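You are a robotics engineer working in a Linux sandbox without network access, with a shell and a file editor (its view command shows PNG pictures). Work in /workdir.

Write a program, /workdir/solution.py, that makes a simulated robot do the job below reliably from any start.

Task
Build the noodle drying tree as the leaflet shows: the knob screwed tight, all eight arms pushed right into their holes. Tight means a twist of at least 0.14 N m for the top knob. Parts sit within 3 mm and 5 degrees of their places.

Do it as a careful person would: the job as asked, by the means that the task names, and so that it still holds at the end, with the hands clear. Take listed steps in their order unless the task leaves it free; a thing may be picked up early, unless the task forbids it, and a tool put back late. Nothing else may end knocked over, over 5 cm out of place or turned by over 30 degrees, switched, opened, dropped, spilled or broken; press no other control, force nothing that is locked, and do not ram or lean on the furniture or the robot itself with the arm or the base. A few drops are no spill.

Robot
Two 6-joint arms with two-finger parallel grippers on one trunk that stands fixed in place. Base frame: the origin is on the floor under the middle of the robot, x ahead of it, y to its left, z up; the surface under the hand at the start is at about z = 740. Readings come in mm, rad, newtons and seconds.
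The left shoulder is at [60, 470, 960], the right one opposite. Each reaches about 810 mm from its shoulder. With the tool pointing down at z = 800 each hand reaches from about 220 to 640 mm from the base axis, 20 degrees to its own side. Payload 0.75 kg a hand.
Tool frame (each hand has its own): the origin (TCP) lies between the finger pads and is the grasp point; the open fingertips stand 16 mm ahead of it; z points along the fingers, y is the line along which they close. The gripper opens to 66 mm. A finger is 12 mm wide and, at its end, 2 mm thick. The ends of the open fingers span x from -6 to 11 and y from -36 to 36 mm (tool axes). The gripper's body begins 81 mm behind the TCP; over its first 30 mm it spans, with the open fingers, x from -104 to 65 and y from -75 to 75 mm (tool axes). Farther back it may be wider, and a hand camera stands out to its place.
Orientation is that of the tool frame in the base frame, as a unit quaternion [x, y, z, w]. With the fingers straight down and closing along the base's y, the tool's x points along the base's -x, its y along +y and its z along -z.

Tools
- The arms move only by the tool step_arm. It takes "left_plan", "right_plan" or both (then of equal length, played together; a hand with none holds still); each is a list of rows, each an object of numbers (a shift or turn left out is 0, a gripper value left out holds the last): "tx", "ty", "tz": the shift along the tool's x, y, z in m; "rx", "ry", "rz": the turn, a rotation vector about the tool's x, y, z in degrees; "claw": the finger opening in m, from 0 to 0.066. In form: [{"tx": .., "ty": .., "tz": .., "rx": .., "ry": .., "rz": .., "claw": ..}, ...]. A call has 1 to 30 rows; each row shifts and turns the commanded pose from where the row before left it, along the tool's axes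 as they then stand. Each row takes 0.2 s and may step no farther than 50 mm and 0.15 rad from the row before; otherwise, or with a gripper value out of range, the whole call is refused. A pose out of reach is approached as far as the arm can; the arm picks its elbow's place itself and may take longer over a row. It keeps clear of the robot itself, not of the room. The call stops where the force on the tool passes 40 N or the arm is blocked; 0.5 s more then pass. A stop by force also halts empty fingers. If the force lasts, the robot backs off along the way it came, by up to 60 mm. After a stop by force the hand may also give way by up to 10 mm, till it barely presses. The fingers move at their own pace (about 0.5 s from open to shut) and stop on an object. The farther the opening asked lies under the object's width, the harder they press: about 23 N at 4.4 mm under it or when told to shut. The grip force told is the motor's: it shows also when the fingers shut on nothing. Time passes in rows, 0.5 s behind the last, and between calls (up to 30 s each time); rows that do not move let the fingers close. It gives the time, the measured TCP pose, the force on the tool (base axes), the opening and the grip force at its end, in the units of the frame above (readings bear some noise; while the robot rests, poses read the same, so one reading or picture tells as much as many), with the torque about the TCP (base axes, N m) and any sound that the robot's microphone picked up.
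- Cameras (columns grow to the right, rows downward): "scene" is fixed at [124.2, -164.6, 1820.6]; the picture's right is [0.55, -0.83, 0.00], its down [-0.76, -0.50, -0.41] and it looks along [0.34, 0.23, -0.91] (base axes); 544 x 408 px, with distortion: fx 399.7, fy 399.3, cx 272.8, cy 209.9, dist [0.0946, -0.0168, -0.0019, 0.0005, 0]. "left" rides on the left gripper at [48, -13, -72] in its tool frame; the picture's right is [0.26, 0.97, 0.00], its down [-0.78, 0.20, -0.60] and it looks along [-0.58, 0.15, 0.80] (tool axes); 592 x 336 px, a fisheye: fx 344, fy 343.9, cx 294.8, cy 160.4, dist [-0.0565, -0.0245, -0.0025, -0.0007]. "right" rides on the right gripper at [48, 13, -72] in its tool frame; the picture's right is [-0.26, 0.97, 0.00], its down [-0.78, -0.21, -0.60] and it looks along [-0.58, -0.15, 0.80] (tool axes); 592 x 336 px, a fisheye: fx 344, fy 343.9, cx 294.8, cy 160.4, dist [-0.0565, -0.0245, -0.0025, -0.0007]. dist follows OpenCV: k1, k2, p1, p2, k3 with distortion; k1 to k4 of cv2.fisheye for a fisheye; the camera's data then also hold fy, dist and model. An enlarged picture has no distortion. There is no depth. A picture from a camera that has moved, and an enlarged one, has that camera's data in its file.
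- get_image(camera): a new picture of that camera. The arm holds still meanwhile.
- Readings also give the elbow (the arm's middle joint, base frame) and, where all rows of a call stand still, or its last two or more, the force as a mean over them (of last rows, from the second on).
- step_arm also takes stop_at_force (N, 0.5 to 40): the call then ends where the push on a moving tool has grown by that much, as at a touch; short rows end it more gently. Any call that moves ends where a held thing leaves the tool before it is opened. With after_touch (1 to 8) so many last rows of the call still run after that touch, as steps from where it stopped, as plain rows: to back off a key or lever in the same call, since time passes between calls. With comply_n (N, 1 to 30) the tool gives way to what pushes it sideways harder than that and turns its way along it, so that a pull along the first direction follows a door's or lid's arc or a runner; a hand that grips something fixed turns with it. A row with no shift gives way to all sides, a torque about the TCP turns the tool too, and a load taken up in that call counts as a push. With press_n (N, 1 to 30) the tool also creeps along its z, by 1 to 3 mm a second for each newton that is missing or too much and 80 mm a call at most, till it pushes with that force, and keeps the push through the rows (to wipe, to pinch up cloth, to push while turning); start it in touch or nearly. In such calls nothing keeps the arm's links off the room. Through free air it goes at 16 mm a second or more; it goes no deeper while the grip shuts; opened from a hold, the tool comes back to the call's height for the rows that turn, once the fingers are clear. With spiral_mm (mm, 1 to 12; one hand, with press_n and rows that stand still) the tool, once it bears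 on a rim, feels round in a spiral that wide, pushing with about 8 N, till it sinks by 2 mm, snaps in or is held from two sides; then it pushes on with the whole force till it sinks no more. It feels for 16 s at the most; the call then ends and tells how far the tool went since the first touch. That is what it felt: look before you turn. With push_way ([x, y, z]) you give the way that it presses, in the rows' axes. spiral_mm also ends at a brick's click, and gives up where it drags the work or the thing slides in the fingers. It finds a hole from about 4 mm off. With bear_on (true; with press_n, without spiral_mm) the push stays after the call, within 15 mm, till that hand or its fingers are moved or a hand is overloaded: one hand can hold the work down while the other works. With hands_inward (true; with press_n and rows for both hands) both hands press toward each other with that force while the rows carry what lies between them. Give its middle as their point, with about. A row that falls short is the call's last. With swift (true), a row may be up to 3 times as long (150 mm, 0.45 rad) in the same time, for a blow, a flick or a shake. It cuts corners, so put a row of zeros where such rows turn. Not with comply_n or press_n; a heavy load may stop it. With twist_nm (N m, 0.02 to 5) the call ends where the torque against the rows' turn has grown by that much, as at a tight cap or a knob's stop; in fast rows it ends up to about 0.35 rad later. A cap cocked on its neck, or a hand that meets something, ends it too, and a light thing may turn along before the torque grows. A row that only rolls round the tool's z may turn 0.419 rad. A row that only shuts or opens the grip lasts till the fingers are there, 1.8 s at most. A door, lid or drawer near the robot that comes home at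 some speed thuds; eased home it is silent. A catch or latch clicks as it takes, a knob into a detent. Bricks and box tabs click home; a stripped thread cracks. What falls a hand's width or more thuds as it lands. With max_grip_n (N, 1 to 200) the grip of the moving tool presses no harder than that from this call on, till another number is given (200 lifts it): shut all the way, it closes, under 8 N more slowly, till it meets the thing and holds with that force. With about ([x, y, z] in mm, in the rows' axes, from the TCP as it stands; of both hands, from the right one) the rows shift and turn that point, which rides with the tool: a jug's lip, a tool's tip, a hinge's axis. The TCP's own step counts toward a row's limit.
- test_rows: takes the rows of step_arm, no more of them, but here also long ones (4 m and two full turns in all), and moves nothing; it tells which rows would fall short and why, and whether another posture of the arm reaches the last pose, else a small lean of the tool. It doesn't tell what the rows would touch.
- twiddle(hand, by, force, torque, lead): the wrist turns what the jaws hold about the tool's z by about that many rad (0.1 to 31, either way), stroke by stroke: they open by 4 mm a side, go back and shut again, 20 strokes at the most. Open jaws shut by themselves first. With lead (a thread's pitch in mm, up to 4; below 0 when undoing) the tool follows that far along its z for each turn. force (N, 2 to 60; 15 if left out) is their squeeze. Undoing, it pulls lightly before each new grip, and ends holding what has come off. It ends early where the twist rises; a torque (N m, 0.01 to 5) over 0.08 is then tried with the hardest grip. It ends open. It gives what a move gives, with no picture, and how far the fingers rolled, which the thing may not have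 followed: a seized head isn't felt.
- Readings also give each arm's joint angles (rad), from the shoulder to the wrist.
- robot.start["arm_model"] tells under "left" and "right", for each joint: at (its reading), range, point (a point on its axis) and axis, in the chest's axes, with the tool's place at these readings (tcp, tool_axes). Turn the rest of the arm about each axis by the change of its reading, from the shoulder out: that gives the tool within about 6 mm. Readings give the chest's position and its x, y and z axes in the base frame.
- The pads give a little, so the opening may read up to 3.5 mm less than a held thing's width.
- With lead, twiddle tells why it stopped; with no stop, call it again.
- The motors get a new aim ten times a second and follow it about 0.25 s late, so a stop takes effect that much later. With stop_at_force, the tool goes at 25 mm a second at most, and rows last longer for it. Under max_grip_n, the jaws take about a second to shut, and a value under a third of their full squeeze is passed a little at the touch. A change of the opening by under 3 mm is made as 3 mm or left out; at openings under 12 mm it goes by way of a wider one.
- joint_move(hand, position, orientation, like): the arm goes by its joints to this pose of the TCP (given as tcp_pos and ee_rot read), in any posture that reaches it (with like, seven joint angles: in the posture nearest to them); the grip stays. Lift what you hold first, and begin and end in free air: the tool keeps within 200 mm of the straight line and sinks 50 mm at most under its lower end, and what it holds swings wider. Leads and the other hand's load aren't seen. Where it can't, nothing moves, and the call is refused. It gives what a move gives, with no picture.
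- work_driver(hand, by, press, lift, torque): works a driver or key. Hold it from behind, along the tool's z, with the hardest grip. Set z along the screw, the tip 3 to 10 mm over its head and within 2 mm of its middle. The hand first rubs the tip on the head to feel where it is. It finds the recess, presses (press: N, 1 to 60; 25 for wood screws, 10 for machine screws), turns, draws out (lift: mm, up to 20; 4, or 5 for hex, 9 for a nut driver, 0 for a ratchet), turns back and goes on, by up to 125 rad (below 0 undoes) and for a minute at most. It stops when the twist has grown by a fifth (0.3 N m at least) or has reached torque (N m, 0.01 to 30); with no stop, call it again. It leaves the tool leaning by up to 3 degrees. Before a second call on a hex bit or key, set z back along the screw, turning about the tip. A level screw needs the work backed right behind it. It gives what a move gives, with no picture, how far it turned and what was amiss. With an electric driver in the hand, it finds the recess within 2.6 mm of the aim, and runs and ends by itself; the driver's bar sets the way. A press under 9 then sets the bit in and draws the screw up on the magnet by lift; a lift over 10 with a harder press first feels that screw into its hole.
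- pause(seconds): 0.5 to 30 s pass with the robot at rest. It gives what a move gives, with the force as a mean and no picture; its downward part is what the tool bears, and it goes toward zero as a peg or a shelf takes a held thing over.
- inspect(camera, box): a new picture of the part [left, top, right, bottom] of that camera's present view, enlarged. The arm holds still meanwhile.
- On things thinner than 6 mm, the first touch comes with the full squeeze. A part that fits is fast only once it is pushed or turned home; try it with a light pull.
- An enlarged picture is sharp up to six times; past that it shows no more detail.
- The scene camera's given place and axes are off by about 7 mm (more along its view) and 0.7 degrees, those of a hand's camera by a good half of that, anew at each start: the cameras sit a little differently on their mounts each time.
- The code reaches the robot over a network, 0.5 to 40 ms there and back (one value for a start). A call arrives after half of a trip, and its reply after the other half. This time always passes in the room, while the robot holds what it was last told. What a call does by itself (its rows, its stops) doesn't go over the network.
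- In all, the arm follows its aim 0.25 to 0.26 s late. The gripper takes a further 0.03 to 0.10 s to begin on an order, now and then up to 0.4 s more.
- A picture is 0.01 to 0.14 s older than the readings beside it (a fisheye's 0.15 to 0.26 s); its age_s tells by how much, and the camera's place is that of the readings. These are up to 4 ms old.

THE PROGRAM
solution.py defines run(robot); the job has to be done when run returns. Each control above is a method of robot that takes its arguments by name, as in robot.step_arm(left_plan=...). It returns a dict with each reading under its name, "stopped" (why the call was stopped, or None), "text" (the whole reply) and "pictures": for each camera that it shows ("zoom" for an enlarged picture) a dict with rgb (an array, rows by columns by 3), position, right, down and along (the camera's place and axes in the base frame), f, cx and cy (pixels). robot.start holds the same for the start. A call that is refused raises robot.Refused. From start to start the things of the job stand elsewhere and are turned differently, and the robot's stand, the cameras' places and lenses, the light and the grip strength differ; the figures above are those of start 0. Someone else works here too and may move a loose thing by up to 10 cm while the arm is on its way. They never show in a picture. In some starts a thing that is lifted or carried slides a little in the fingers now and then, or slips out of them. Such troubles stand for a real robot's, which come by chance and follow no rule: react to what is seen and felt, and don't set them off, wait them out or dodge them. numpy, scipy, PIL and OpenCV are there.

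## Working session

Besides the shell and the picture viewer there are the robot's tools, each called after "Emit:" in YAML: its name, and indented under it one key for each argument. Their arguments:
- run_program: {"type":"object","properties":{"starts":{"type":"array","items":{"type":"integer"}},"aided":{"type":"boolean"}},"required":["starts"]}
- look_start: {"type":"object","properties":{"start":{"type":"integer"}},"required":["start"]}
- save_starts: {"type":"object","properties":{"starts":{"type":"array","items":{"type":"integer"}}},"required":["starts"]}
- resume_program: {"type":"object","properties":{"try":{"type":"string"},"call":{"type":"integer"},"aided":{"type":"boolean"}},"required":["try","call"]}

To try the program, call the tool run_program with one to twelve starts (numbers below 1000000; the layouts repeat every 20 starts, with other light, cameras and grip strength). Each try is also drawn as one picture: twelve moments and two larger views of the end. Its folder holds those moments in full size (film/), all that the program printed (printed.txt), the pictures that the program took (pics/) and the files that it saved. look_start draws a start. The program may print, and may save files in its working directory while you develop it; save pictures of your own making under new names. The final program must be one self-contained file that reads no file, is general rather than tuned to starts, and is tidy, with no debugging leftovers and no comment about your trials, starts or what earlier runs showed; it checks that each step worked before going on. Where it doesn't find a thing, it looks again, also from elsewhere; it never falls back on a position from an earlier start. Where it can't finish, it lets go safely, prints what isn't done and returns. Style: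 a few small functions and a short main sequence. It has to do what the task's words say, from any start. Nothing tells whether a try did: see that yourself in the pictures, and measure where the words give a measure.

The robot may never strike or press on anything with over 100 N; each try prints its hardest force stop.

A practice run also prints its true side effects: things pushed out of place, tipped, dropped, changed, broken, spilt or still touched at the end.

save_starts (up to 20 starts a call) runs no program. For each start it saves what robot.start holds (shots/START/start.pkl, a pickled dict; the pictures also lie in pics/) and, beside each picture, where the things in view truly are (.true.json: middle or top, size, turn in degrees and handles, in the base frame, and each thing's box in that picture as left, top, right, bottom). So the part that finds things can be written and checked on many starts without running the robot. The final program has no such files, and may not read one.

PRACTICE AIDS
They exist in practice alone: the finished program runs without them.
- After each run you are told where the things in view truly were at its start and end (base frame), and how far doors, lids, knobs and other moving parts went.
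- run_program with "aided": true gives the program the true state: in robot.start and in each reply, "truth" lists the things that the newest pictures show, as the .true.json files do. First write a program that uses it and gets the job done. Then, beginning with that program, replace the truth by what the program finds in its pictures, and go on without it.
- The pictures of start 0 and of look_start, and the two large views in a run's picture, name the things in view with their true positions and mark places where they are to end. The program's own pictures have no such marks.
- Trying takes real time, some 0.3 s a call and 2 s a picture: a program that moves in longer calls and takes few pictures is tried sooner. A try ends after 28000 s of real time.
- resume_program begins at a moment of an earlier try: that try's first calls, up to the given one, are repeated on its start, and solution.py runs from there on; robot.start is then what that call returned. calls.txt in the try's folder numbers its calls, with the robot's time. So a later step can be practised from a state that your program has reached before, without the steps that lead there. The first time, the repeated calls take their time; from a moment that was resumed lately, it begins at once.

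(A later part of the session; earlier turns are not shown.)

```bash
cd /workdir && cat src/50_workshop.py src/55_search.py
```

```text
# ---------------------------------------------------------------- the workshop

TUCKED = -0.35, 1.5
# Shifts of the tool: up, toward the shoulder, back along the fingers and to the side.
WAYS_OUT = np.array([(70, 0, 0, 0), (0, 0, 70, 0), (150, 40, 0, 0), (60, 0, 120, 0), (230, 100, 0, 0), (100, 180, 0, 0),
                     (50, 20, 0, 120), (50, 20, 0, -120), (200, 150, 0, 130), (200, 150, 0, -130)])


def spread(mm, degrees):
    """Spreads for a pose; each may be one number or three, in base axes."""
    return np.r_[np.broadcast_to(mm, 3), np.broadcast_to(degrees, 3) * DEG] + 1e-6


class Room:
    """What one arm and its load have to keep clear of as things stand now, or once it is alone."""

    def __init__(self, shop, arm, without=(), alone=False):
        self.arm, partner = arm, shop.partner(arm)
        self.load = [(t.shape, inv(arm.T) @ t.T) for t in shop.things if t.rides_on(arm)]
        standing = [(t.shape, t.T) for t in shop.things if not t.rides_on(arm) and t not in without] + shop.keep_out
        self.large = [(shape, inv(T)) for shape, T in standing if shape.solids[0].radius > 100]
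        self.points = np.vstack([apply(T, shape.skin) for shape, T in standing] + [np.zeros((1, 3))])
        self.partner = np.vstack([apply(T, shape.skin) for shape, T in partner.body(partner.rest if alone else partner.q, partner.gap)])

    def make_way(self, shift):
        """Leave the other arm room to make that shift."""
        self.partner = np.r_[self.partner, self.partner + shift]

    def clearance(self, q, gap, loaded=False):
        least, tool = 100.0, self.arm.forward(q)
        for shape, T in self.arm.body(q, gap) + [(shape, tool @ grip) for shape, grip in self.load if loaded]:
            corners, back = apply(T, shape.corners), inv(T)
            least = min(least, corners[:, 2].min() - TABLE, shape.distance(apply(back, self.points)),
                        shape.distance(apply(back, self.partner)) - 10,
                        *(large.distance(apply(N, corners)) for large, N in self.large))
        return least

    def ways_out(self, q):
        """Postures to pass on leaving q: raised, drawn in, backed off, to the side, or with the arm tucked up."""
        T = self.arm.forward(q)
        inward = unit((self.arm.shoulder - T[:3, 3]) * [1, 1, 0])
        ways = np.array([UP, inward, -T[:3, 2], np.cross(UP, inward)])
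        found = [self.arm.solve(pose(shift @ ways) @ T, q) for shift in WAYS_OUT]
        found = [p for p in found if p is not None]
        return found + [np.r_[q[0] + swing, TUCKED, q[3:]] for swing in (0, -0.4, 0.4)]

    def route(self, goal, gap, margin=25):
        """Postures between which the arm can swing to the goal, by the shortest free way; or None."""
        arm = self.arm
        nodes = [goal, arm.q, *self.ways_out(goal), *self.ways_out(arm.q)]
        room = cache(lambda k: self.clearance(nodes[k], gap, True))

        def is_free(a, b):
            steps = between(arm, nodes[a], nodes[b], 20)
            return (b == 1 or room(b) > 0.8 * margin) and all(
                self.clearance(steps[k], gap, True) > min(margin, room(a) - 2 + 3 * k, room(b) - 2 + 3 * (len(steps) - 1 - k))
                for k in sorted(range(len(steps)), key=lambda k: k % 5))

        ways, left = [(0, 0, [0])], set(range(len(nodes)))
        while ways:
            _, length, way = heapq.heappop(ways)
            if way[-1] in left and (len(way) == 1 or is_free(*way[-2:])):
                if way[-1] == 1:
                    return [nodes[k] for k in way[::-1]]
                left.remove(way[-1])
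                for k in left:
                    further = length + 0.3 + norm(nodes[k] - nodes[way[-1]])
                    heapq.heappush(ways, (further + norm(nodes[k] - nodes[1]), further, way + [k]))
        return None


def between(arm, a, b, step):
    """Postures from a to b, about step apart at the tool."""
    ways = [gap_to(arm.forward(a + (b - a) * s), arm.forward(a + (b - a) * (s + 0.25))) for s in (0, 0.25, 0.5, 0.75)]
    length = max(sum(max(norm(way[:3]), 250 * norm(way[3:])) for way in ways), 150 * np.abs(b - a).max())
    count = int(np.ceil(length / step - 0.01))
    return [a + (b - a) * (k + 1) / count for k in range(count)]


def placed(view):
    """A hand's view, placed by its arm's calibration."""
    q = view.angles + view.arm.offset
    view.T = view.arm.forward(q) @ view.arm.camera
    view.screens = [(shape, inv(view.T) @ T) for shape, T in view.arm.body(q, view.gap)[:2] + view.beside]
    return view


class Workshop:
    """The two arms and what is known of the things on the table."""

    def __init__(self, robot):
        self.robot, readings = robot, dict(robot.start)
        self.left, self.right = Arm(robot, 'left', readings), Arm(robot, 'right', readings)
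        self.things, self.keep_out, self.table_edge = [], [], 0.0
        self.last_seen, self.ruled_out = [], {}

    def partner(self, arm):
        return self.right if arm is self.left else self.left

    def nearest_first(self, point):
        return sorted((self.left, self.right), key=lambda arm: norm(arm.shoulder - point))

    def all(self, kind):
        return [thing for thing in self.things if thing.kind == kind]

    def __getitem__(self, kind):
        return self.all(kind)[0]

    def loose(self):
        return [thing for thing in self.things if thing.carrier is None]

    def load(self, arm):
        return next((thing for thing in self.things if thing.carrier is arm), None)

    def lose(self, part):
        self.things.remove(part)
        self.last_seen = [part.at]

    def room_at(self, points, things, overhang=0):
        """How far points on the table are from its near edge, from the zones to keep out of and from these things."""
        shapes = [(thing.shape, thing.T) for thing in things] + self.keep_out
        sides = [ConvexHull(apply(T, shape.corners)[:, :2]).equations for shape, T in shapes]
        return np.min([points[..., 0] + overhang - self.table_edge] + [(points[..., :2] @ s[:, :2].T + s[:, 2]).max(-1) for s in sides], 0)

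    def park(self, arm):
        if np.abs(arm.q - arm.rest).max() > 0.2:
            self.travel(arm, arm.rest)

    def travel(self, arm, goal):
        """Swing the arm to a posture by a free way."""
        room = Room(self, arm)
        route = room.route(goal, arm.gap) or room.route(goal, arm.gap, 12) or room.route(goal, arm.gap, 3)
        if route is None:
            raise Trouble(f'no free way for the {arm.side} arm')
        arm.swing(arm.q)
        steps = [q for a, b in zip(route, route[1:]) for q in between(arm, a, b, 6)]
        for straight_wrist, stretch in itertools.groupby(steps, key=lambda q: abs(q[4]) < 0.16):
            stretch = list(stretch)
            if straight_wrist:
                arm.swing(stretch[-1])
            else:
                eased = 0.5 - 0.5 * np.cos(np.linspace(0, np.pi, len(stretch) // 4 + 3)[1:])
                arm.follow([stretch[k] for k in np.round(eased * (len(stretch) - 1)).astype(int)])

    def look(self, arm, points=None):
        """A view from the arm's camera, enlarged around the points if there are any."""
        arm.call('pause', seconds=0.5)
        if points is None:
            picture = self.robot.get_image(camera=arm.side)['pictures'][arm.side]
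        else:
            window = Lens(arm.picture).window(apply(inv(arm.T @ arm.camera), points))
            picture = self.robot.inspect(camera=arm.side, box=window)['pictures']['zoom']
        view = View(picture)
        view.arm, view.angles, view.gap = arm, arm.angles(view.told @ inv(arm.told_camera)), arm.gap
        view.poses = {thing: thing.T @ inv(thing.place) for thing in self.things}
        partner = self.partner(arm)
        view.beside = partner.body(partner.q, partner.gap)
        return placed(view)

    def refine(self, views, loose, shaky=(), reach=6.0):
        """Fit the poses of the loose things {thing: spread}, carriers first, and of the shaky views' cameras.

        Returns, for each thing, the share of its outline that found an edge.
        """
        things, shaky = list(loose), list(shaky)
        poses = [thing.T for thing in things]
        then = [[view.poses[t] @ t.place if isinstance(t.carrier, Arm) else t.T for t in things] for view in views]
        hidden = [(t.shape, t.T) for t in self.things if t not in loose]

        def moved(stood, x):
            shifts = {}
            for thing, T, dx in zip(things, stood, x.reshape(-1, 6)):
                shifts[thing] = shifts.get(thing.carrier, np.eye(4)) @ nudged(T, dx) @ inv(T)
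            return [shifts[thing] @ T for thing, T in zip(things, stood)]

        def model(x):
            sway = dict(zip(shaky, x.reshape(-1, 6)[len(things):]))
            cameras = [inv(nudged(view.T, sway[view]) if view in sway else view.T) for view in views]
            return [camera @ T for camera, stood in zip(cameras, then) for T in moved(stood, x)]

        spreads = np.concatenate([*loose.values()] + [spread(1.5, 0.3)] * len(shaky))
        x = None
        for grain, reaches in (reach / 10, (10, 7, 5)), (reach / 25, (7, 4)), (reach / 60, (5, 3, 2.5)):
            coarse = [v.shrunk(grain * v.f[0] / max(min(norm(gap_to(v.T, T)[:3]) for T in poses), 80), hidden) for v in views]
            x, found, count = fit([(v, t.shape) for v in coarse for t in things], model, spreads, reaches, x)
        for thing, T in zip(things, moved(poses, x)):
            thing.T = T
        for view, dx in zip(shaky, x.reshape(-1, 6)[len(things):]):
            view.T = nudged(view.T, dx)
        found, count = (a.reshape(len(views), -1).sum(0) for a in (found * count, count))
        return dict(zip(things, found / (count + 10)))

    def watch(self, arm, point, azimuth, dip, distance, subjects=(), unlike=()):
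        """Bring the arm's camera to look at a point, as nearly as it can in that azimuth and that steeply down.

        The azimuth counts from the shoulder's bearing, inward. The direction differs from those of the views unlike.
        The other hand is left room to go on with a part that it holds.
        """
        partner, room, options = self.partner(arm), Room(self, arm), []
        if held := self.load(partner):
            room.make_way(-40 * held.axis)
        for aside, steeper, farther, roll in itertools.product(range(-75, 76, 15), (0, -10, -22, 12, 25), (0, 50, 110), (0, 30, -30)):
            heading = bearing(point - arm.shoulder) - arm.sign * (azimuth + aside) * DEG
            q = arm.viewing(point, heading, (dip + steeper) * DEG, distance + farther, roll * DEG)
            if q is not None and abs(q[4]) > 0.2:
                options.append((0.5 * strain(q) + abs(aside) / 20 + abs(steeper) / 15 + farther / 70 + abs(roll) / 80, q))
        screens = partner.body(partner.q, partner.gap) + [(t.shape, t.T) for t in self.things if t not in subjects]
        for _, q in sorted(options, key=lambda option: option[0]):
            eye = (arm.forward(q) @ arm.camera)[:3, 3]
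            alike = any(abs(unit(eye - point) @ unit(view.T[:3, 3] - point)) > 0.75 for view in unlike)
            hidden = np.any([solid.hides(apply(inv(T), eye), apply(inv(T), around(point, 14)))
                             for shape, T in screens for solid in shape.solids], 0)
            if not alike and hidden.mean() < 0.4 and room.clearance(q, arm.gap, True) > 20 and room.route(q, arm.gap):
                return self.travel(arm, q)
        raise Trouble(f'no place for the {arm.side} camera')


# ---------------------------------------------------------------- looking for things

FLIP = pose(R=turn([np.pi, 0, 0]))
LYING = turn([0, np.pi / 2, 0])
KIT = {'post': 1, 'red hub': 1, 'dark hub': 1, 'long sleeve': 1, 'washer': 1, 'short sleeve': 1, 'knob': 1, 'dowel': 8}
SLABS = 'parts board', 'dowel board', 'base'
REDNESS = {'red hub': (0.55, 2), 'dark hub': (0.1, 0.55), 'knob': (0.15, 0.6), 'washer': (-0.1, 0.5)}


def spot_slab(views, kind, low, high, yaws):
    """The pose of a board or the base, found by its being bluer or redder than the table."""
    width, depth, height = np.ptp(SHAPES[kind].solids[0].corners, axis=0)
    plan = Plan(views, low, high, TABLE + height, 6)
    edges = plan.reddening(1.0) if kind == 'base' else -plan.reddening(0.08)
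    (points, ways), options = frame(width, depth, 0).outline(UP, 6), []
    for R in map(yawed, yaws):
        scores = plan.scores(edges, points @ R.T, ways @ R.T)
        options.append((scores.max(), R, plan.points.reshape(-1, 3)[scores.argmax()]))
    _, R, (x, y, _) = max(options, key=lambda option: option[0])
    return pose([x, y, TABLE + half_length(kind)], R)


def ways_to_rest(kind):
    """A part's axes at rest, the height of what it rests on, and the yaws in degrees that differ from above."""
    if kind in ('post', 'dowel'):
        return [(LYING, height, range(0, 180, 3)) for height in (4, 18)]
    return [(np.eye(3), 4, range(0, 90, 15) if 'hub' in kind else [0])] + [(LYING, 4, range(0, 180, 12))] * (kind != 'washer')


def from_above(shape, R):
    eye = 400 * R[2]
    points, ways = shape.outline(eye, 3)
    seen = ~np.any([solid.hides(eye, points) for solid in shape.solids], 0)
    return points[seen] @ R.T, ways[seen] @ R.T


def guesses(shop, views, kind, centre, radius):
    """Poses at which a part's outline shows all round from above, and its colour too."""
    known = [(t.shape, t.T) for t in shop.things if 'board' not in t.kind]
    for R, height, yaws in ways_to_rest(kind):
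        points, ways = from_above(SHAPES[kind], R)
        z, rim = TABLE + height - (SHAPES[kind].corners @ R[2]).min(), radius + norm(points).max()
        plan = Plan(views, centre - rim, centre + rim, z + np.median(points[:, 2]), 2.5, known)
        (least, most), redness = REDNESS.get(kind, (0.0, 0.6)), cv2.blur(plan.redness(), (5, 5))
        possible = (redness > least) & (redness < most) & (shop.room_at(plan.points, []) > 0)
        for point in shop.ruled_out.get(kind, []):
            possible &= level_span(plan.points, point) > 15
        sides = [np.cos(bearing((points / np.ptp(points, axis=0).clip(1)).T) - k * np.pi / 2) > 0.7 for k in range(4)]
        scores = possible * np.array([np.prod([plan.scores(plan.edges, points[s] @ Y.T, ways[s] @ Y.T) for s in sides], 0)
                                      for Y in map(yawed, np.radians(yaws))])
        for _ in range(3):
            k, row, column = np.unravel_index(scores.argmax(), scores.shape)
            if scores.max() > 0.1 ** 4:
                yield pose([*plan.points[row, column, :2], z], yawed(yaws[k] * DEG) @ R)
            scores[:, norm(plan.points - plan.points[row, column]) < 25] = 0


def best_views(views, point):
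    def merit(view):
        pixel = view.pixels_of(point)
        return (view.shows(pixel, 20) and view.clear[int(pixel[1]), int(pixel[0])]) / norm(point - view.T[:3, 3])
    return [view for view in sorted(views, key=merit, reverse=True)[:6] if merit(view)]


def agreement(shop, views, thing, play, reach=6.0):
    """Fit one thing to the views. Enlarged ones show more than their cameras' places are known to, so these may sway."""
    views = [copy(view) for view in views]
    return shop.refine(views, {thing: play}, [view for view in views if view.model is None and len(views) > 1], reach)[thing]


def best_fit(shop, views, kind, poses, least):
    """A part at the one of these poses that the views bear out best, or None."""
    options = [(least, None)]
    for T in poses:
        part, near = Thing(kind, T, sure=False), best_views(views, T[:3, 3])
        if len(near) > 1:
            options.append((agreement(shop, near, part, spread(4, [6, 6, 15])), part))
    return max(options, key=lambda option: option[0])[1]


def spot(shop, views, kind, poses, least):
    """Add the part that is at one of these poses, if any is. The knob's and the post's ends take a second look."""
    part = best_fit(shop, views, kind, poses, least)
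    if part and kind == 'knob':
        axes = [np.eye(3), FLIP[:3, :3]] + [yawed(k * np.pi / 5) @ LYING for k in range(10)]
        part = best_fit(shop, views, kind, [pose(part.at, R) for R in axes], 0)
    if part and kind == 'post':
        part = best_fit(shop, views, kind, [backed(part.T, s) @ end for s in range(-48, 49, 8) for end in (np.eye(4), FLIP)], 0)
    if part:
        part.level_out(np.pi if kind == 'knob' else 4 * DEG)
        shop.things.append(part)
    return part


def confirm(shop, views, thing, least=0.33, reach=6.0):
    """Refine the pose of a thing that lies still, if the views show it there."""
    T = thing.T
    if agreement(shop, views, thing, spread([4, 4, 0.8], [0.7, 0.7, 5]), reach) < least:
        thing.T = T
        return False
    thing.level_out(np.pi if thing.kind == 'knob' else 4 * DEG)
    return True


def sweep(shop, centre):
    """Views of the table all round a point."""
    arm, views = shop.nearest_first(centre)[0], []
    shop.park(shop.partner(arm))
    for shift in (-130, -130), (100, -130), (200, 0), (100, 130), (-130, 130), (-50, 0):
        with suppress(Trouble):
            shop.watch(arm, np.r_[centre[:2] + shift, TABLE], 0, 65, 380, shop.things)
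            views.append(shop.look(arm))
    return views


def follow_up(shop, views, slab):
    """Find a board or the base again after it has been moved. Returns whether the views show it."""
    T = slab.T
    slab.T = spot_slab(views, slab.kind, slab.at - 260, slab.at + 260, bearing(T[:3, 0]) + np.arange(-44, 45, 2) * DEG)
    found = confirm(shop, views, slab)
    slab.T = slab.T if found else T
    return found


def take_stock(shop, views, centre):
    """Check the loose things that the views show, then look in them for the parts that are missing.

    A part that shows neither at its old place nor elsewhere is left to a closer look.
    """
    doubted = []
    for thing in shop.loose():
        near = best_views(views, thing.at)
        if len(near) < 2 or confirm(shop, near, thing):
            continue
        if thing.kind in SLABS:
            follow_up(shop, views, thing)
        else:
            shop.things.remove(thing)
            doubted.append(thing)
    for kind, count in KIT.items():
        for _ in range(count - len(shop.all(kind))):
            spot(shop, views, kind, guesses(shop, views, kind, centre, 270), 0.35)
    for part in doubted:
        if len(shop.all(part.kind)) < KIT[part.kind] and all(norm(part.at - other.at) > 15 for other in shop.things):
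            shop.things.append(part)


def locate_base(shop):
    """Look at the base, and search for it if it is not there."""
    base = shop['base']
    arm = min(shop.nearest_first(base.at), key=lambda arm: shop.load(arm) is not None)
    shop.park(shop.partner(arm))
    shop.watch(arm, base.at, 0, 55, 330, shop.things)
    if not confirm(shop, [shop.look(arm, base.corners)], base, 0.5, 10) and not follow_up(shop, sweep(shop, base.at), base):
        raise Trouble('the base is not seen')


def locate(shop, part):
    """Look closely at a loose part, from three sides if need be. Returns the part as it lies there, or None."""
    arm, views = shop.nearest_first(part.at)[0], []
    shop.park(shop.partner(arm))
    for azimuth, dip in (0, 60), (45, 45), (-45, 45):
        with suppress(Trouble):
            shop.watch(arm, part.at, azimuth, dip, 190 + part.shape.solids[0].radius, [part], views)
            views.append(shop.look(arm, np.vstack([part.corners, around(part.at, 55)])))
            if part.sure and confirm(shop, views, part, 0.4):
                return part
    if len(views) < 2:
        raise Trouble(f'no good look at the {part.kind}')
    shop.things.remove(part)
    seen = spot(shop, views, part.kind, [part.T, *guesses(shop, views, part.kind, part.at, 30)], 0.3)
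    if seen:
        seen.sure = True
    elif part.sure:
        shop.last_seen = [part.at]
    else:
        shop.ruled_out.setdefault(part.kind, []).append(part.at)
    return seen


def find(shop, kind):
    """A loose part of that kind: one that is known, else one near the last place, else one anywhere on the table."""
    def known():
        parts = sorted((part for part in shop.loose() if part.kind == kind), key=lambda part: -part.at[1])
        return locate(shop, parts[0]) if parts else None

    if part := known():
        return part
    near = shop.table_edge + 150
    for centre in shop.last_seen + [(near, 0), (near, 320), (near, -320), (near + 220, 320), (near + 180, 0)]:
        centre = np.r_[centre[:2], TABLE]
        views = sweep(shop, centre)
        for _ in range(2):
            take_stock(shop, views, centre)
            if part := known():
                return part
    raise Hopeless(f'found no {kind} on the table')
```

```bash
cd /workdir && cat src/57_survey.py src/60_handle.py
```

```text
# ---------------------------------------------------------------- the survey

# The left arm's views for the calibration; the right arm's are their mirror images. Per view: the point
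# looked at, the azimuth from the shoulder's bearing, the dip, the distance and the roll (mm and degrees).
SCAN = ((450, 150, 40, 70, 450, 0), (450, 300, 20, 80, 350, 0), (600, 300, 20, 60, 400, 0), (450, 300, -20, 40, 450, -90),
        (500, 0, 0, 40, 450, -90), (500, 0, 40, 40, 450, -90), (450, 150, 40, 40, 400, 45), (450, 150, -40, 105, 300, 90))
# Rounds of the calibration, from coarse to fine: how far the pictures are shrunk, and the reaches in pixels.
ROUNDS = [[(12, (6, 5, 4, 3)), (8, (5, 4, 3))], [(8, (6, 4, 3)), (5, (5, 4))], [(3, (6, 4, 3)), (2, (4, 3)), (1, (4, 3, 2))]]
ROBOT_PLATE = box((-200, 205), (-650, 650), (740, 835))
LEAFLET = Shape(solids=[Solid([(x, y, z) for x, z in ((0, 740), (155, 1010), (400, 740), (400, 1010)) for y in (-620, 0)])])


def scan(shop, arm):
    shop.park(shop.partner(arm))
    for x, y, aside, dip, distance, roll in SCAN:
        point = np.array([x, arm.sign * y, TABLE])
        heading = bearing(point - arm.shoulder) + arm.sign * aside * DEG
        shop.travel(arm, arm.viewing(point, heading, dip * DEG, distance, arm.sign * roll * DEG))
        yield shop.look(arm)


def calibrate(shop, views, things, stages):
    """Fit the joints' offsets, the mounts of shoulders and cameras, and the things' places to the views.

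    Returns the share of the outlines that found an edge.
    """
    arms, stood = (shop.left, shop.right), [thing.T for thing in things]
    spreads = np.r_[np.tile(np.r_[np.full(6, 2 * DEG), spread(4, 0.3), spread(1.5, 0.25)], 2), np.tile([50, 50, 0.3], len(things))]
    x = np.zeros(len(spreads))
    x[:36] = np.ravel([np.r_[a.offset, gap_to(a.told_camera, a.camera), gap_to(pose(a.shoulder), a.mount)] for a in arms])

    def model(x):
        for arm, (offset, camera, mount) in zip(arms, x[:36].reshape(2, 3, 6)):
            arm.offset, arm.camera, arm.mount = offset, nudged(arm.told_camera, camera), nudged(pose(arm.shoulder), mount)
        poses, seen = [slid(T, dx) for T, dx in zip(stood, x[36:].reshape(-1, 3))], []
        for view in views:
            tool = inv(view.arm.camera)
            room = tool @ inv(view.arm.forward(view.angles + view.arm.offset))
            seen += [room @ T for T in poses] + [tool @ pose([0, side * view.gap / 2, 0]) for side in FINGER_EDGES]
        return seen

    shapes = [thing.shape for thing in things] + list(FINGER_EDGES.values())
    for factor, reaches in stages:
        coarse = [view.shrunk(factor) for view in views]
        x, found, count = fit([(view, shape) for view in coarse for shape in shapes], model, spreads, reaches, x)
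        model(x)
        views = [placed(view) for view in views]
    for thing, T, dx in zip(things, stood, x[36:].reshape(-1, 3)):
        thing.T = slid(T, dx)
    return np.average(found, weights=count + 1e-6)


def table_edge(views, base):
    plan = Plan(views, (130, -400), (base.at[0] - 110, 400), TABLE, 4)
    return plan.points[0, np.argmax(plan.edges[0].mean(0) * plan.reddening(1.0)[0].mean(0)), 0]


def survey(shop):
    """Calibrate the arms on the boards and the base, then find the parts."""
    shop.things = []
    shop.keep_out = [(box((150, 1100), (-600, 750), (740, 870)) + box((600, 1100), (-600, 750), (870, 1020)), np.eye(4))]
    left, right = list(scan(shop, shop.left)), list(scan(shop, shop.right))
    slant, square = np.arange(-30, 31, 3) * DEG, np.arange(0, 90, 3) * DEG
    for stages in ROUNDS:
        shop.things = [Thing(kind, spot_slab(views, kind, (200, y0), (800, y1), yaws)) for kind, views, y0, y1, yaws in (
            ('parts board', left, -50, 650, slant), ('dowel board', right, -600, 100, slant), ('base', left + right, -300, 300, square))]
        found = calibrate(shop, left + right, shop.things, stages)
    if found < 0.5:
        raise Trouble('the calibration does not fit the pictures')
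    shop.table_edge, rack = table_edge(left + right, shop['base']), shop['dowel board'].T
    shop.keep_out = [(ROBOT_PLATE, np.eye(4)), (LEAFLET, pose([rack[0, 3] + 120, 0, 0]))]
    shop.things += [Thing('dowel', rack @ pose([0, y, 18.5], LYING)) for y in np.arange(-122.5, 123, 35)]
    shop.things += [Thing('post', shop['parts board'].T @ pose([3, 115, 21], LYING))]
    centre = shop['parts board'].at + [45, 0, 0]
    take_stock(shop, left + right + sweep(shop, centre), centre)
    return True


# ---------------------------------------------------------------- taking and carrying

# Per part, in the order of preference: the hand's leans from the part's axis in degrees (below zero with the
# camera toward the part's top), the heights on that axis to grip at, and how far toward the fingertips it lies.
GRIPS = {
    'post': ((68, 76, 84), (-46, -30, -10, 20, 42, 82), (0, 8, 12)),
    'long sleeve': ((55, 65, 75), (20, 32), (0, 6)),
    'dark hub': ((42, 48, 30), (5, 7, 9), (2, 6)),
    'short sleeve': ((45, 55, 65), (4, 10), (0, 6)),
    'red hub': ((25, 35, 15, 45), (4, 6, 8), (2, 6)),
    'washer': ((20, 30, 10, 38), (1.5, 3, 4), (11.5,)),
    'knob': ((0,), (2, 5), (8,)),
    'dowel': ((-60, 60, -75, 75, 90, -90), (20, 0, 35), (7, 11, 13.5)),
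}
PASSING_GRIPS = dict(GRIPS, knob=((48, 35, 60, 135), (0, 2), (8, 11)), dowel=((55, -55, 70, -70, 85, -85), (57,), (7, 11, 13.5)))
DRAGGING_GRIPS = (68, 62, 76), (-46, -38), (0, 8)
WIDTHS = {'post': 14, 'long sleeve': 32, 'short sleeve': 32, 'dark hub': 60, 'red hub': 60, 'washer': 40, 'knob': 30, 'dowel': 9}
RETREAT = dict.fromkeys(WIDTHS, 45) | {'knob': 24}


class Seat:
    """A part's place on its anchor, or in the room. It may go there turned by any multiple of pitch degrees.

    It comes along -z: it is measured at the height hover, and enters its seat at the height entry.
    """

    def __init__(self, kind, anchor, place, entry, hover, pitch, lying=False):
        self.kind, self.anchor, self.place, self.lying = kind, anchor, place, lying
        self.entry, self.hover, self.pitch = entry, hover, pitch
        turns = [yawed(angle * DEG) for angle in range(0, 360, pitch)]
        self.spins = [a @ LYING @ b for a in turns for b in turns] if lying else turns
        self.spin, self.fastened = self.spins[0], kind != 'knob'

    @property
    def T(self):
        return self.anchor.T @ self.place if self.anchor else self.place

    def above(self, height):
        return self.T @ pose([0, 0, height], self.spin)

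    def tool(self, part, height):
        return self.above(height) @ inv(part.place)

    def close_in(self, part, height, tries):
        """Settle a held part at that height, with its leading end in line."""
        part.carrier.settle(self.tool(part, height), tries, backed(part.place, half_length(part.kind)), 0.4)

    def height(self, part):
        return (inv(self.T) @ part.T)[2, 3]

    def engages(self, part):
        """Whether the part is in line with the seat, and no higher than where it hovers."""
        offset = inv(self.T) @ part.T
        return norm(offset[:2, 3]) < 12 and -8 < offset[2, 3] < self.hover + 8 and offset[2, 2] > 0.95

    def take_spin_of(self, part):
        self.spin = max(self.spins, key=lambda spin: np.sum(self.T[:3, :3] @ spin * part.T[:3, :3]))

    def postures(self, arm, grip):
        """The costs, spins and hovering postures with which a part in that grip can be seated, best first."""
        options, spin = [], self.spin
        for self.spin in self.spins:
            high = arm.solve(self.above(self.hover + 4) @ grip)
            low = None if high is None else arm.solve(self.above(0) @ grip)
            if low is not None:
                upward = max((self.above(0) @ grip)[2, 2] + 0.3, 0)
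                options.append((strain(high) + strain(low) + 2 * np.abs(high - low).max() + 3 * upward, self.spin, high))
        self.spin = spin
        return sorted(options, key=lambda option: option[0])

    def choose(self, room, grip):
        """Settle on the best spin for which the hand's way is free; returns the hovering posture or None."""
        for _, self.spin, q in self.postures(room.arm, grip)[:16]:
            down = room.arm.straight(q, self.above(0) @ grip, 25)
            back = down and room.arm.straight(down[-1], backed(self.above(0) @ grip, RETREAT[self.kind]), 25)
            if back and all(room.clearance(p, WIDTHS[self.kind] + 12) > 1 for p in [q] + down + back):
                return q
        return None


def run_up(part):
    """From how far the hand comes up to a part. There is little reach to spare over the stud."""
    return 27 if part.kind == 'knob' and part.entered else 55


def plan_grasp(shop, arm, part, seat, grips):
    """The best free grasp that also reaches the seat: the tool's pose in the part's frame, and the opening."""
    options, seating = [], {}
    for (i, lean), (j, height), (k, depth) in itertools.product(*map(enumerate, grips)):
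        for azimuth in range(0, 360, 90 if part.kind == 'post' else 15):
            grip = pose([0, 0, height], pointing(azimuth * DEG, lean * DEG)) @ pose([-4.5 * (lean != 0), 0, -depth])
            key = i, j, k, azimuth % seat.pitch
            for side in (np.eye(4), FLIP)[:1 if part.kind in ('post', 'knob') or seat.engages(part) else 2]:
                T = part.T @ side @ grip
                q = arm.solve(T) if T[2, 2] < -0.15 else None
                if q is not None:
                    if key not in seating:
                        seating[key] = min([option[0] for option in seat.postures(arm, grip)] + [np.inf])
                    options.append((strain(q) + seating[key] / 2 + 0.2 * (i + j + k) + 3 * abs(T[2, 1]), key, grip, side, q))
    room, later = (Room(shop, arm, [part], alone) for alone in (part.carrier is not shop.partner(arm), True))
    if isinstance(part.carrier, Arm):
        room.make_way(-RETREAT[part.kind] * part.carrier.T[:3, 2])
    blocked, routes = set(), 5
    for cost, key, grip, side, q in sorted(options, key=lambda option: option[0])[:400]:
        for opening in np.minimum(WIDTHS[part.kind] + np.array([16, 9]), OPEN):
            if cost < np.inf and routes and key not in blocked and room.clearance(q, opening) > 1.5:
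                path = arm.straight(q, backed(part.T @ side @ grip, run_up(part)), 14)
                if not path or any(room.clearance(p, opening) < 3 for p in path):
                    continue
                if seat.choose(later, grip) is None:
                    blocked.add(key)
                elif room.route(path[-1], opening):
                    part.T = part.T @ side
                    return grip, opening
                else:
                    routes -= 1
                break
    return None


def holds(arm, part):
    return abs(arm.gap + 1.5 - WIDTHS[part.kind]) < 3.5


def take(shop, arm, part, grip, opening):
    """Close the hand on a part, after a last look from just before it."""
    arm.set_gap(opening)
    shop.travel(arm, arm.solve(backed(part.T @ grip, run_up(part)), arm.solve(part.T @ grip)))
    planned = part.at
    if not confirm(shop, [shop.look(arm, np.vstack([part.corners, around(part.at, 40)]))], part, 0.3, 8):
        raise Trouble(f'the {part.kind} is no longer where it was')
    if norm(part.at - planned) > 7:
        raise Trouble(f'the {part.kind} has moved')
    T = part.T @ grip
    arm.glide(backed(T, 26))
    arm.settle(backed(T, 26), 3, along=0.4)
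    arm.glide(backed(T, 3), 6)
    arm.settle(T)
    arm.set_gap(0)
    if not holds(arm, part):
        let_go(arm, part)
        raise Trouble(f'the fingers did not close on the {part.kind}')
    part.ride_on(arm)
    part.place[1, 3] = 0


def let_go(arm, part):
    arm.relax()
    arm.set_gap(WIDTHS[part.kind] + 12)
    arm.glide(backed(arm.T, RETREAT[part.kind]), 8)


def carry(shop, arm, part, seat):
    """Bring a held part to hover over its seat. Returns whether the arm reaches it."""
    q = seat.choose(Room(shop, arm, alone=True), inv(part.place))
    if q is not None:
        shop.park(shop.partner(arm))
        shop.travel(arm, q)
        arm.glide(seat.tool(part, seat.hover), 2)
    return q is not None


def places_to_put_down(shop, arm, kind, taker, avoid=()):
    """Seats on the bare table within the arm's reach, the handiest for the taker first."""
    points = np.array([(x, y, TABLE) for x in range(260, 700, 30) for y in range(-500, 560, 30)])
    standing = [thing for thing in shop.things if not isinstance(thing.carrier, Arm)]
    room = shop.room_at(points, [*standing, *avoid]) - SHAPES[kind].solids[0].radius
    cost = np.maximum(level_span(points, taker.shoulder), 480) - 2 * np.minimum(room, 30)
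    best = [points[k] for k in np.argsort(cost) if room[k] > 12 and level_span(points[k], arm.shoulder) < 680][:24:2]
    upright = [Seat(kind, None, pose(point + half_length(kind) * UP), 0, 25, 15) for point in best]
    lying = [Seat(kind, None, pose(point + WIDTHS[kind] / 2 * UP), 0, 25, 45, lying=True) for point in best]
    return lying if kind in ('post', 'dowel') else upright + lying * (kind == 'knob')


def meeting_places(shop, giver):
    """Seats in the air over the tree, where a dowel lies across between the arms."""
    across = turn([-giver.sign * np.pi / 2, 0, 0])
    return [Seat('dowel', None, pose([shop['post'].at[0] + x, 0, z], across), 0, 0, 15) for x, z in ((110, 1030), (40, 1060), (-30, 1080))]


def stopovers(shop, arm, seat):
    """Where an arm can leave a part that it cannot bring to its seat, so that it can be taken on from there."""
    if seat.kind == 'dowel':
        yield from meeting_places(shop, arm)
        return
    if seat.kind == 'knob':
        yield seat
    taker = shop.nearest_first(seat.T[:3, 3])[0]
    for place in places_to_put_down(shop, arm, seat.kind, taker):
        if place.lying or plan_grasp(shop, taker, Thing(seat.kind, place.T), seat, GRIPS[seat.kind]):
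            yield place


def pick(shop, part, ways, lift=50):
    """Take a part in the first of the ways (arm, seat, grips) that is open. Returns the arm."""
    for arm, seat, grips in ways:
        if grasp := plan_grasp(shop, arm, part, seat, grips):
            shop.park(shop.partner(arm))
            take(shop, arm, part, *grasp)
            if lift:
                arm.glide(lifted(arm.T, lift))
            return arm
    raise Trouble(f'no hand can take the {part.kind}')


def fetch(shop, part, seat):
    """Take a part so that it can go to its seat, or else so that it can be passed on."""
    arms = shop.nearest_first(part.at)
    direct = ((arm, seat, GRIPS[part.kind]) for arm in arms)
    passing = ((arm, stop, PASSING_GRIPS[part.kind]) for arm in arms for stop in stopovers(shop, arm, seat))
    if seat.engages(part):
        pick(shop, part, direct, lift=0)
    else:
        pick(shop, part, itertools.chain(direct, passing))


def put_down(shop, arm, part, seats):
    for seat in seats:
        if carry(shop, arm, part, seat):
            arm.glide(seat.tool(part, 6), 4)
            for height in 2, -1.5:
                arm.settle(seat.tool(part, height), 1)
            part.ride_on(None)
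            part.sure = False
            return let_go(arm, part)
    raise Trouble(f'no place to put the {part.kind} down')


def set_aside(shop, part, avoid=()):
    """Put a part down on the bare table, clear of the things to avoid."""
    def places(arm):
        return places_to_put_down(shop, arm, part.kind, arm, avoid)

    if not isinstance(part.carrier, Arm):
        pick(shop, part, ((arm, place, PASSING_GRIPS[part.kind]) for arm in shop.nearest_first(part.at) for place in places(arm)))
    put_down(shop, part.carrier, part, places(part.carrier))


def hand_over(shop, giver, part, seat):
    taker = shop.partner(giver)
    for meeting in meeting_places(shop, giver):
        if carry(shop, giver, part, meeting) and (grasp := plan_grasp(shop, taker, part, seat, GRIPS[part.kind])):
            giver.relax()
            take(shop, taker, part, *grasp)
            return let_go(giver, part)
    raise Trouble(f'the {part.kind} cannot change hands')
```

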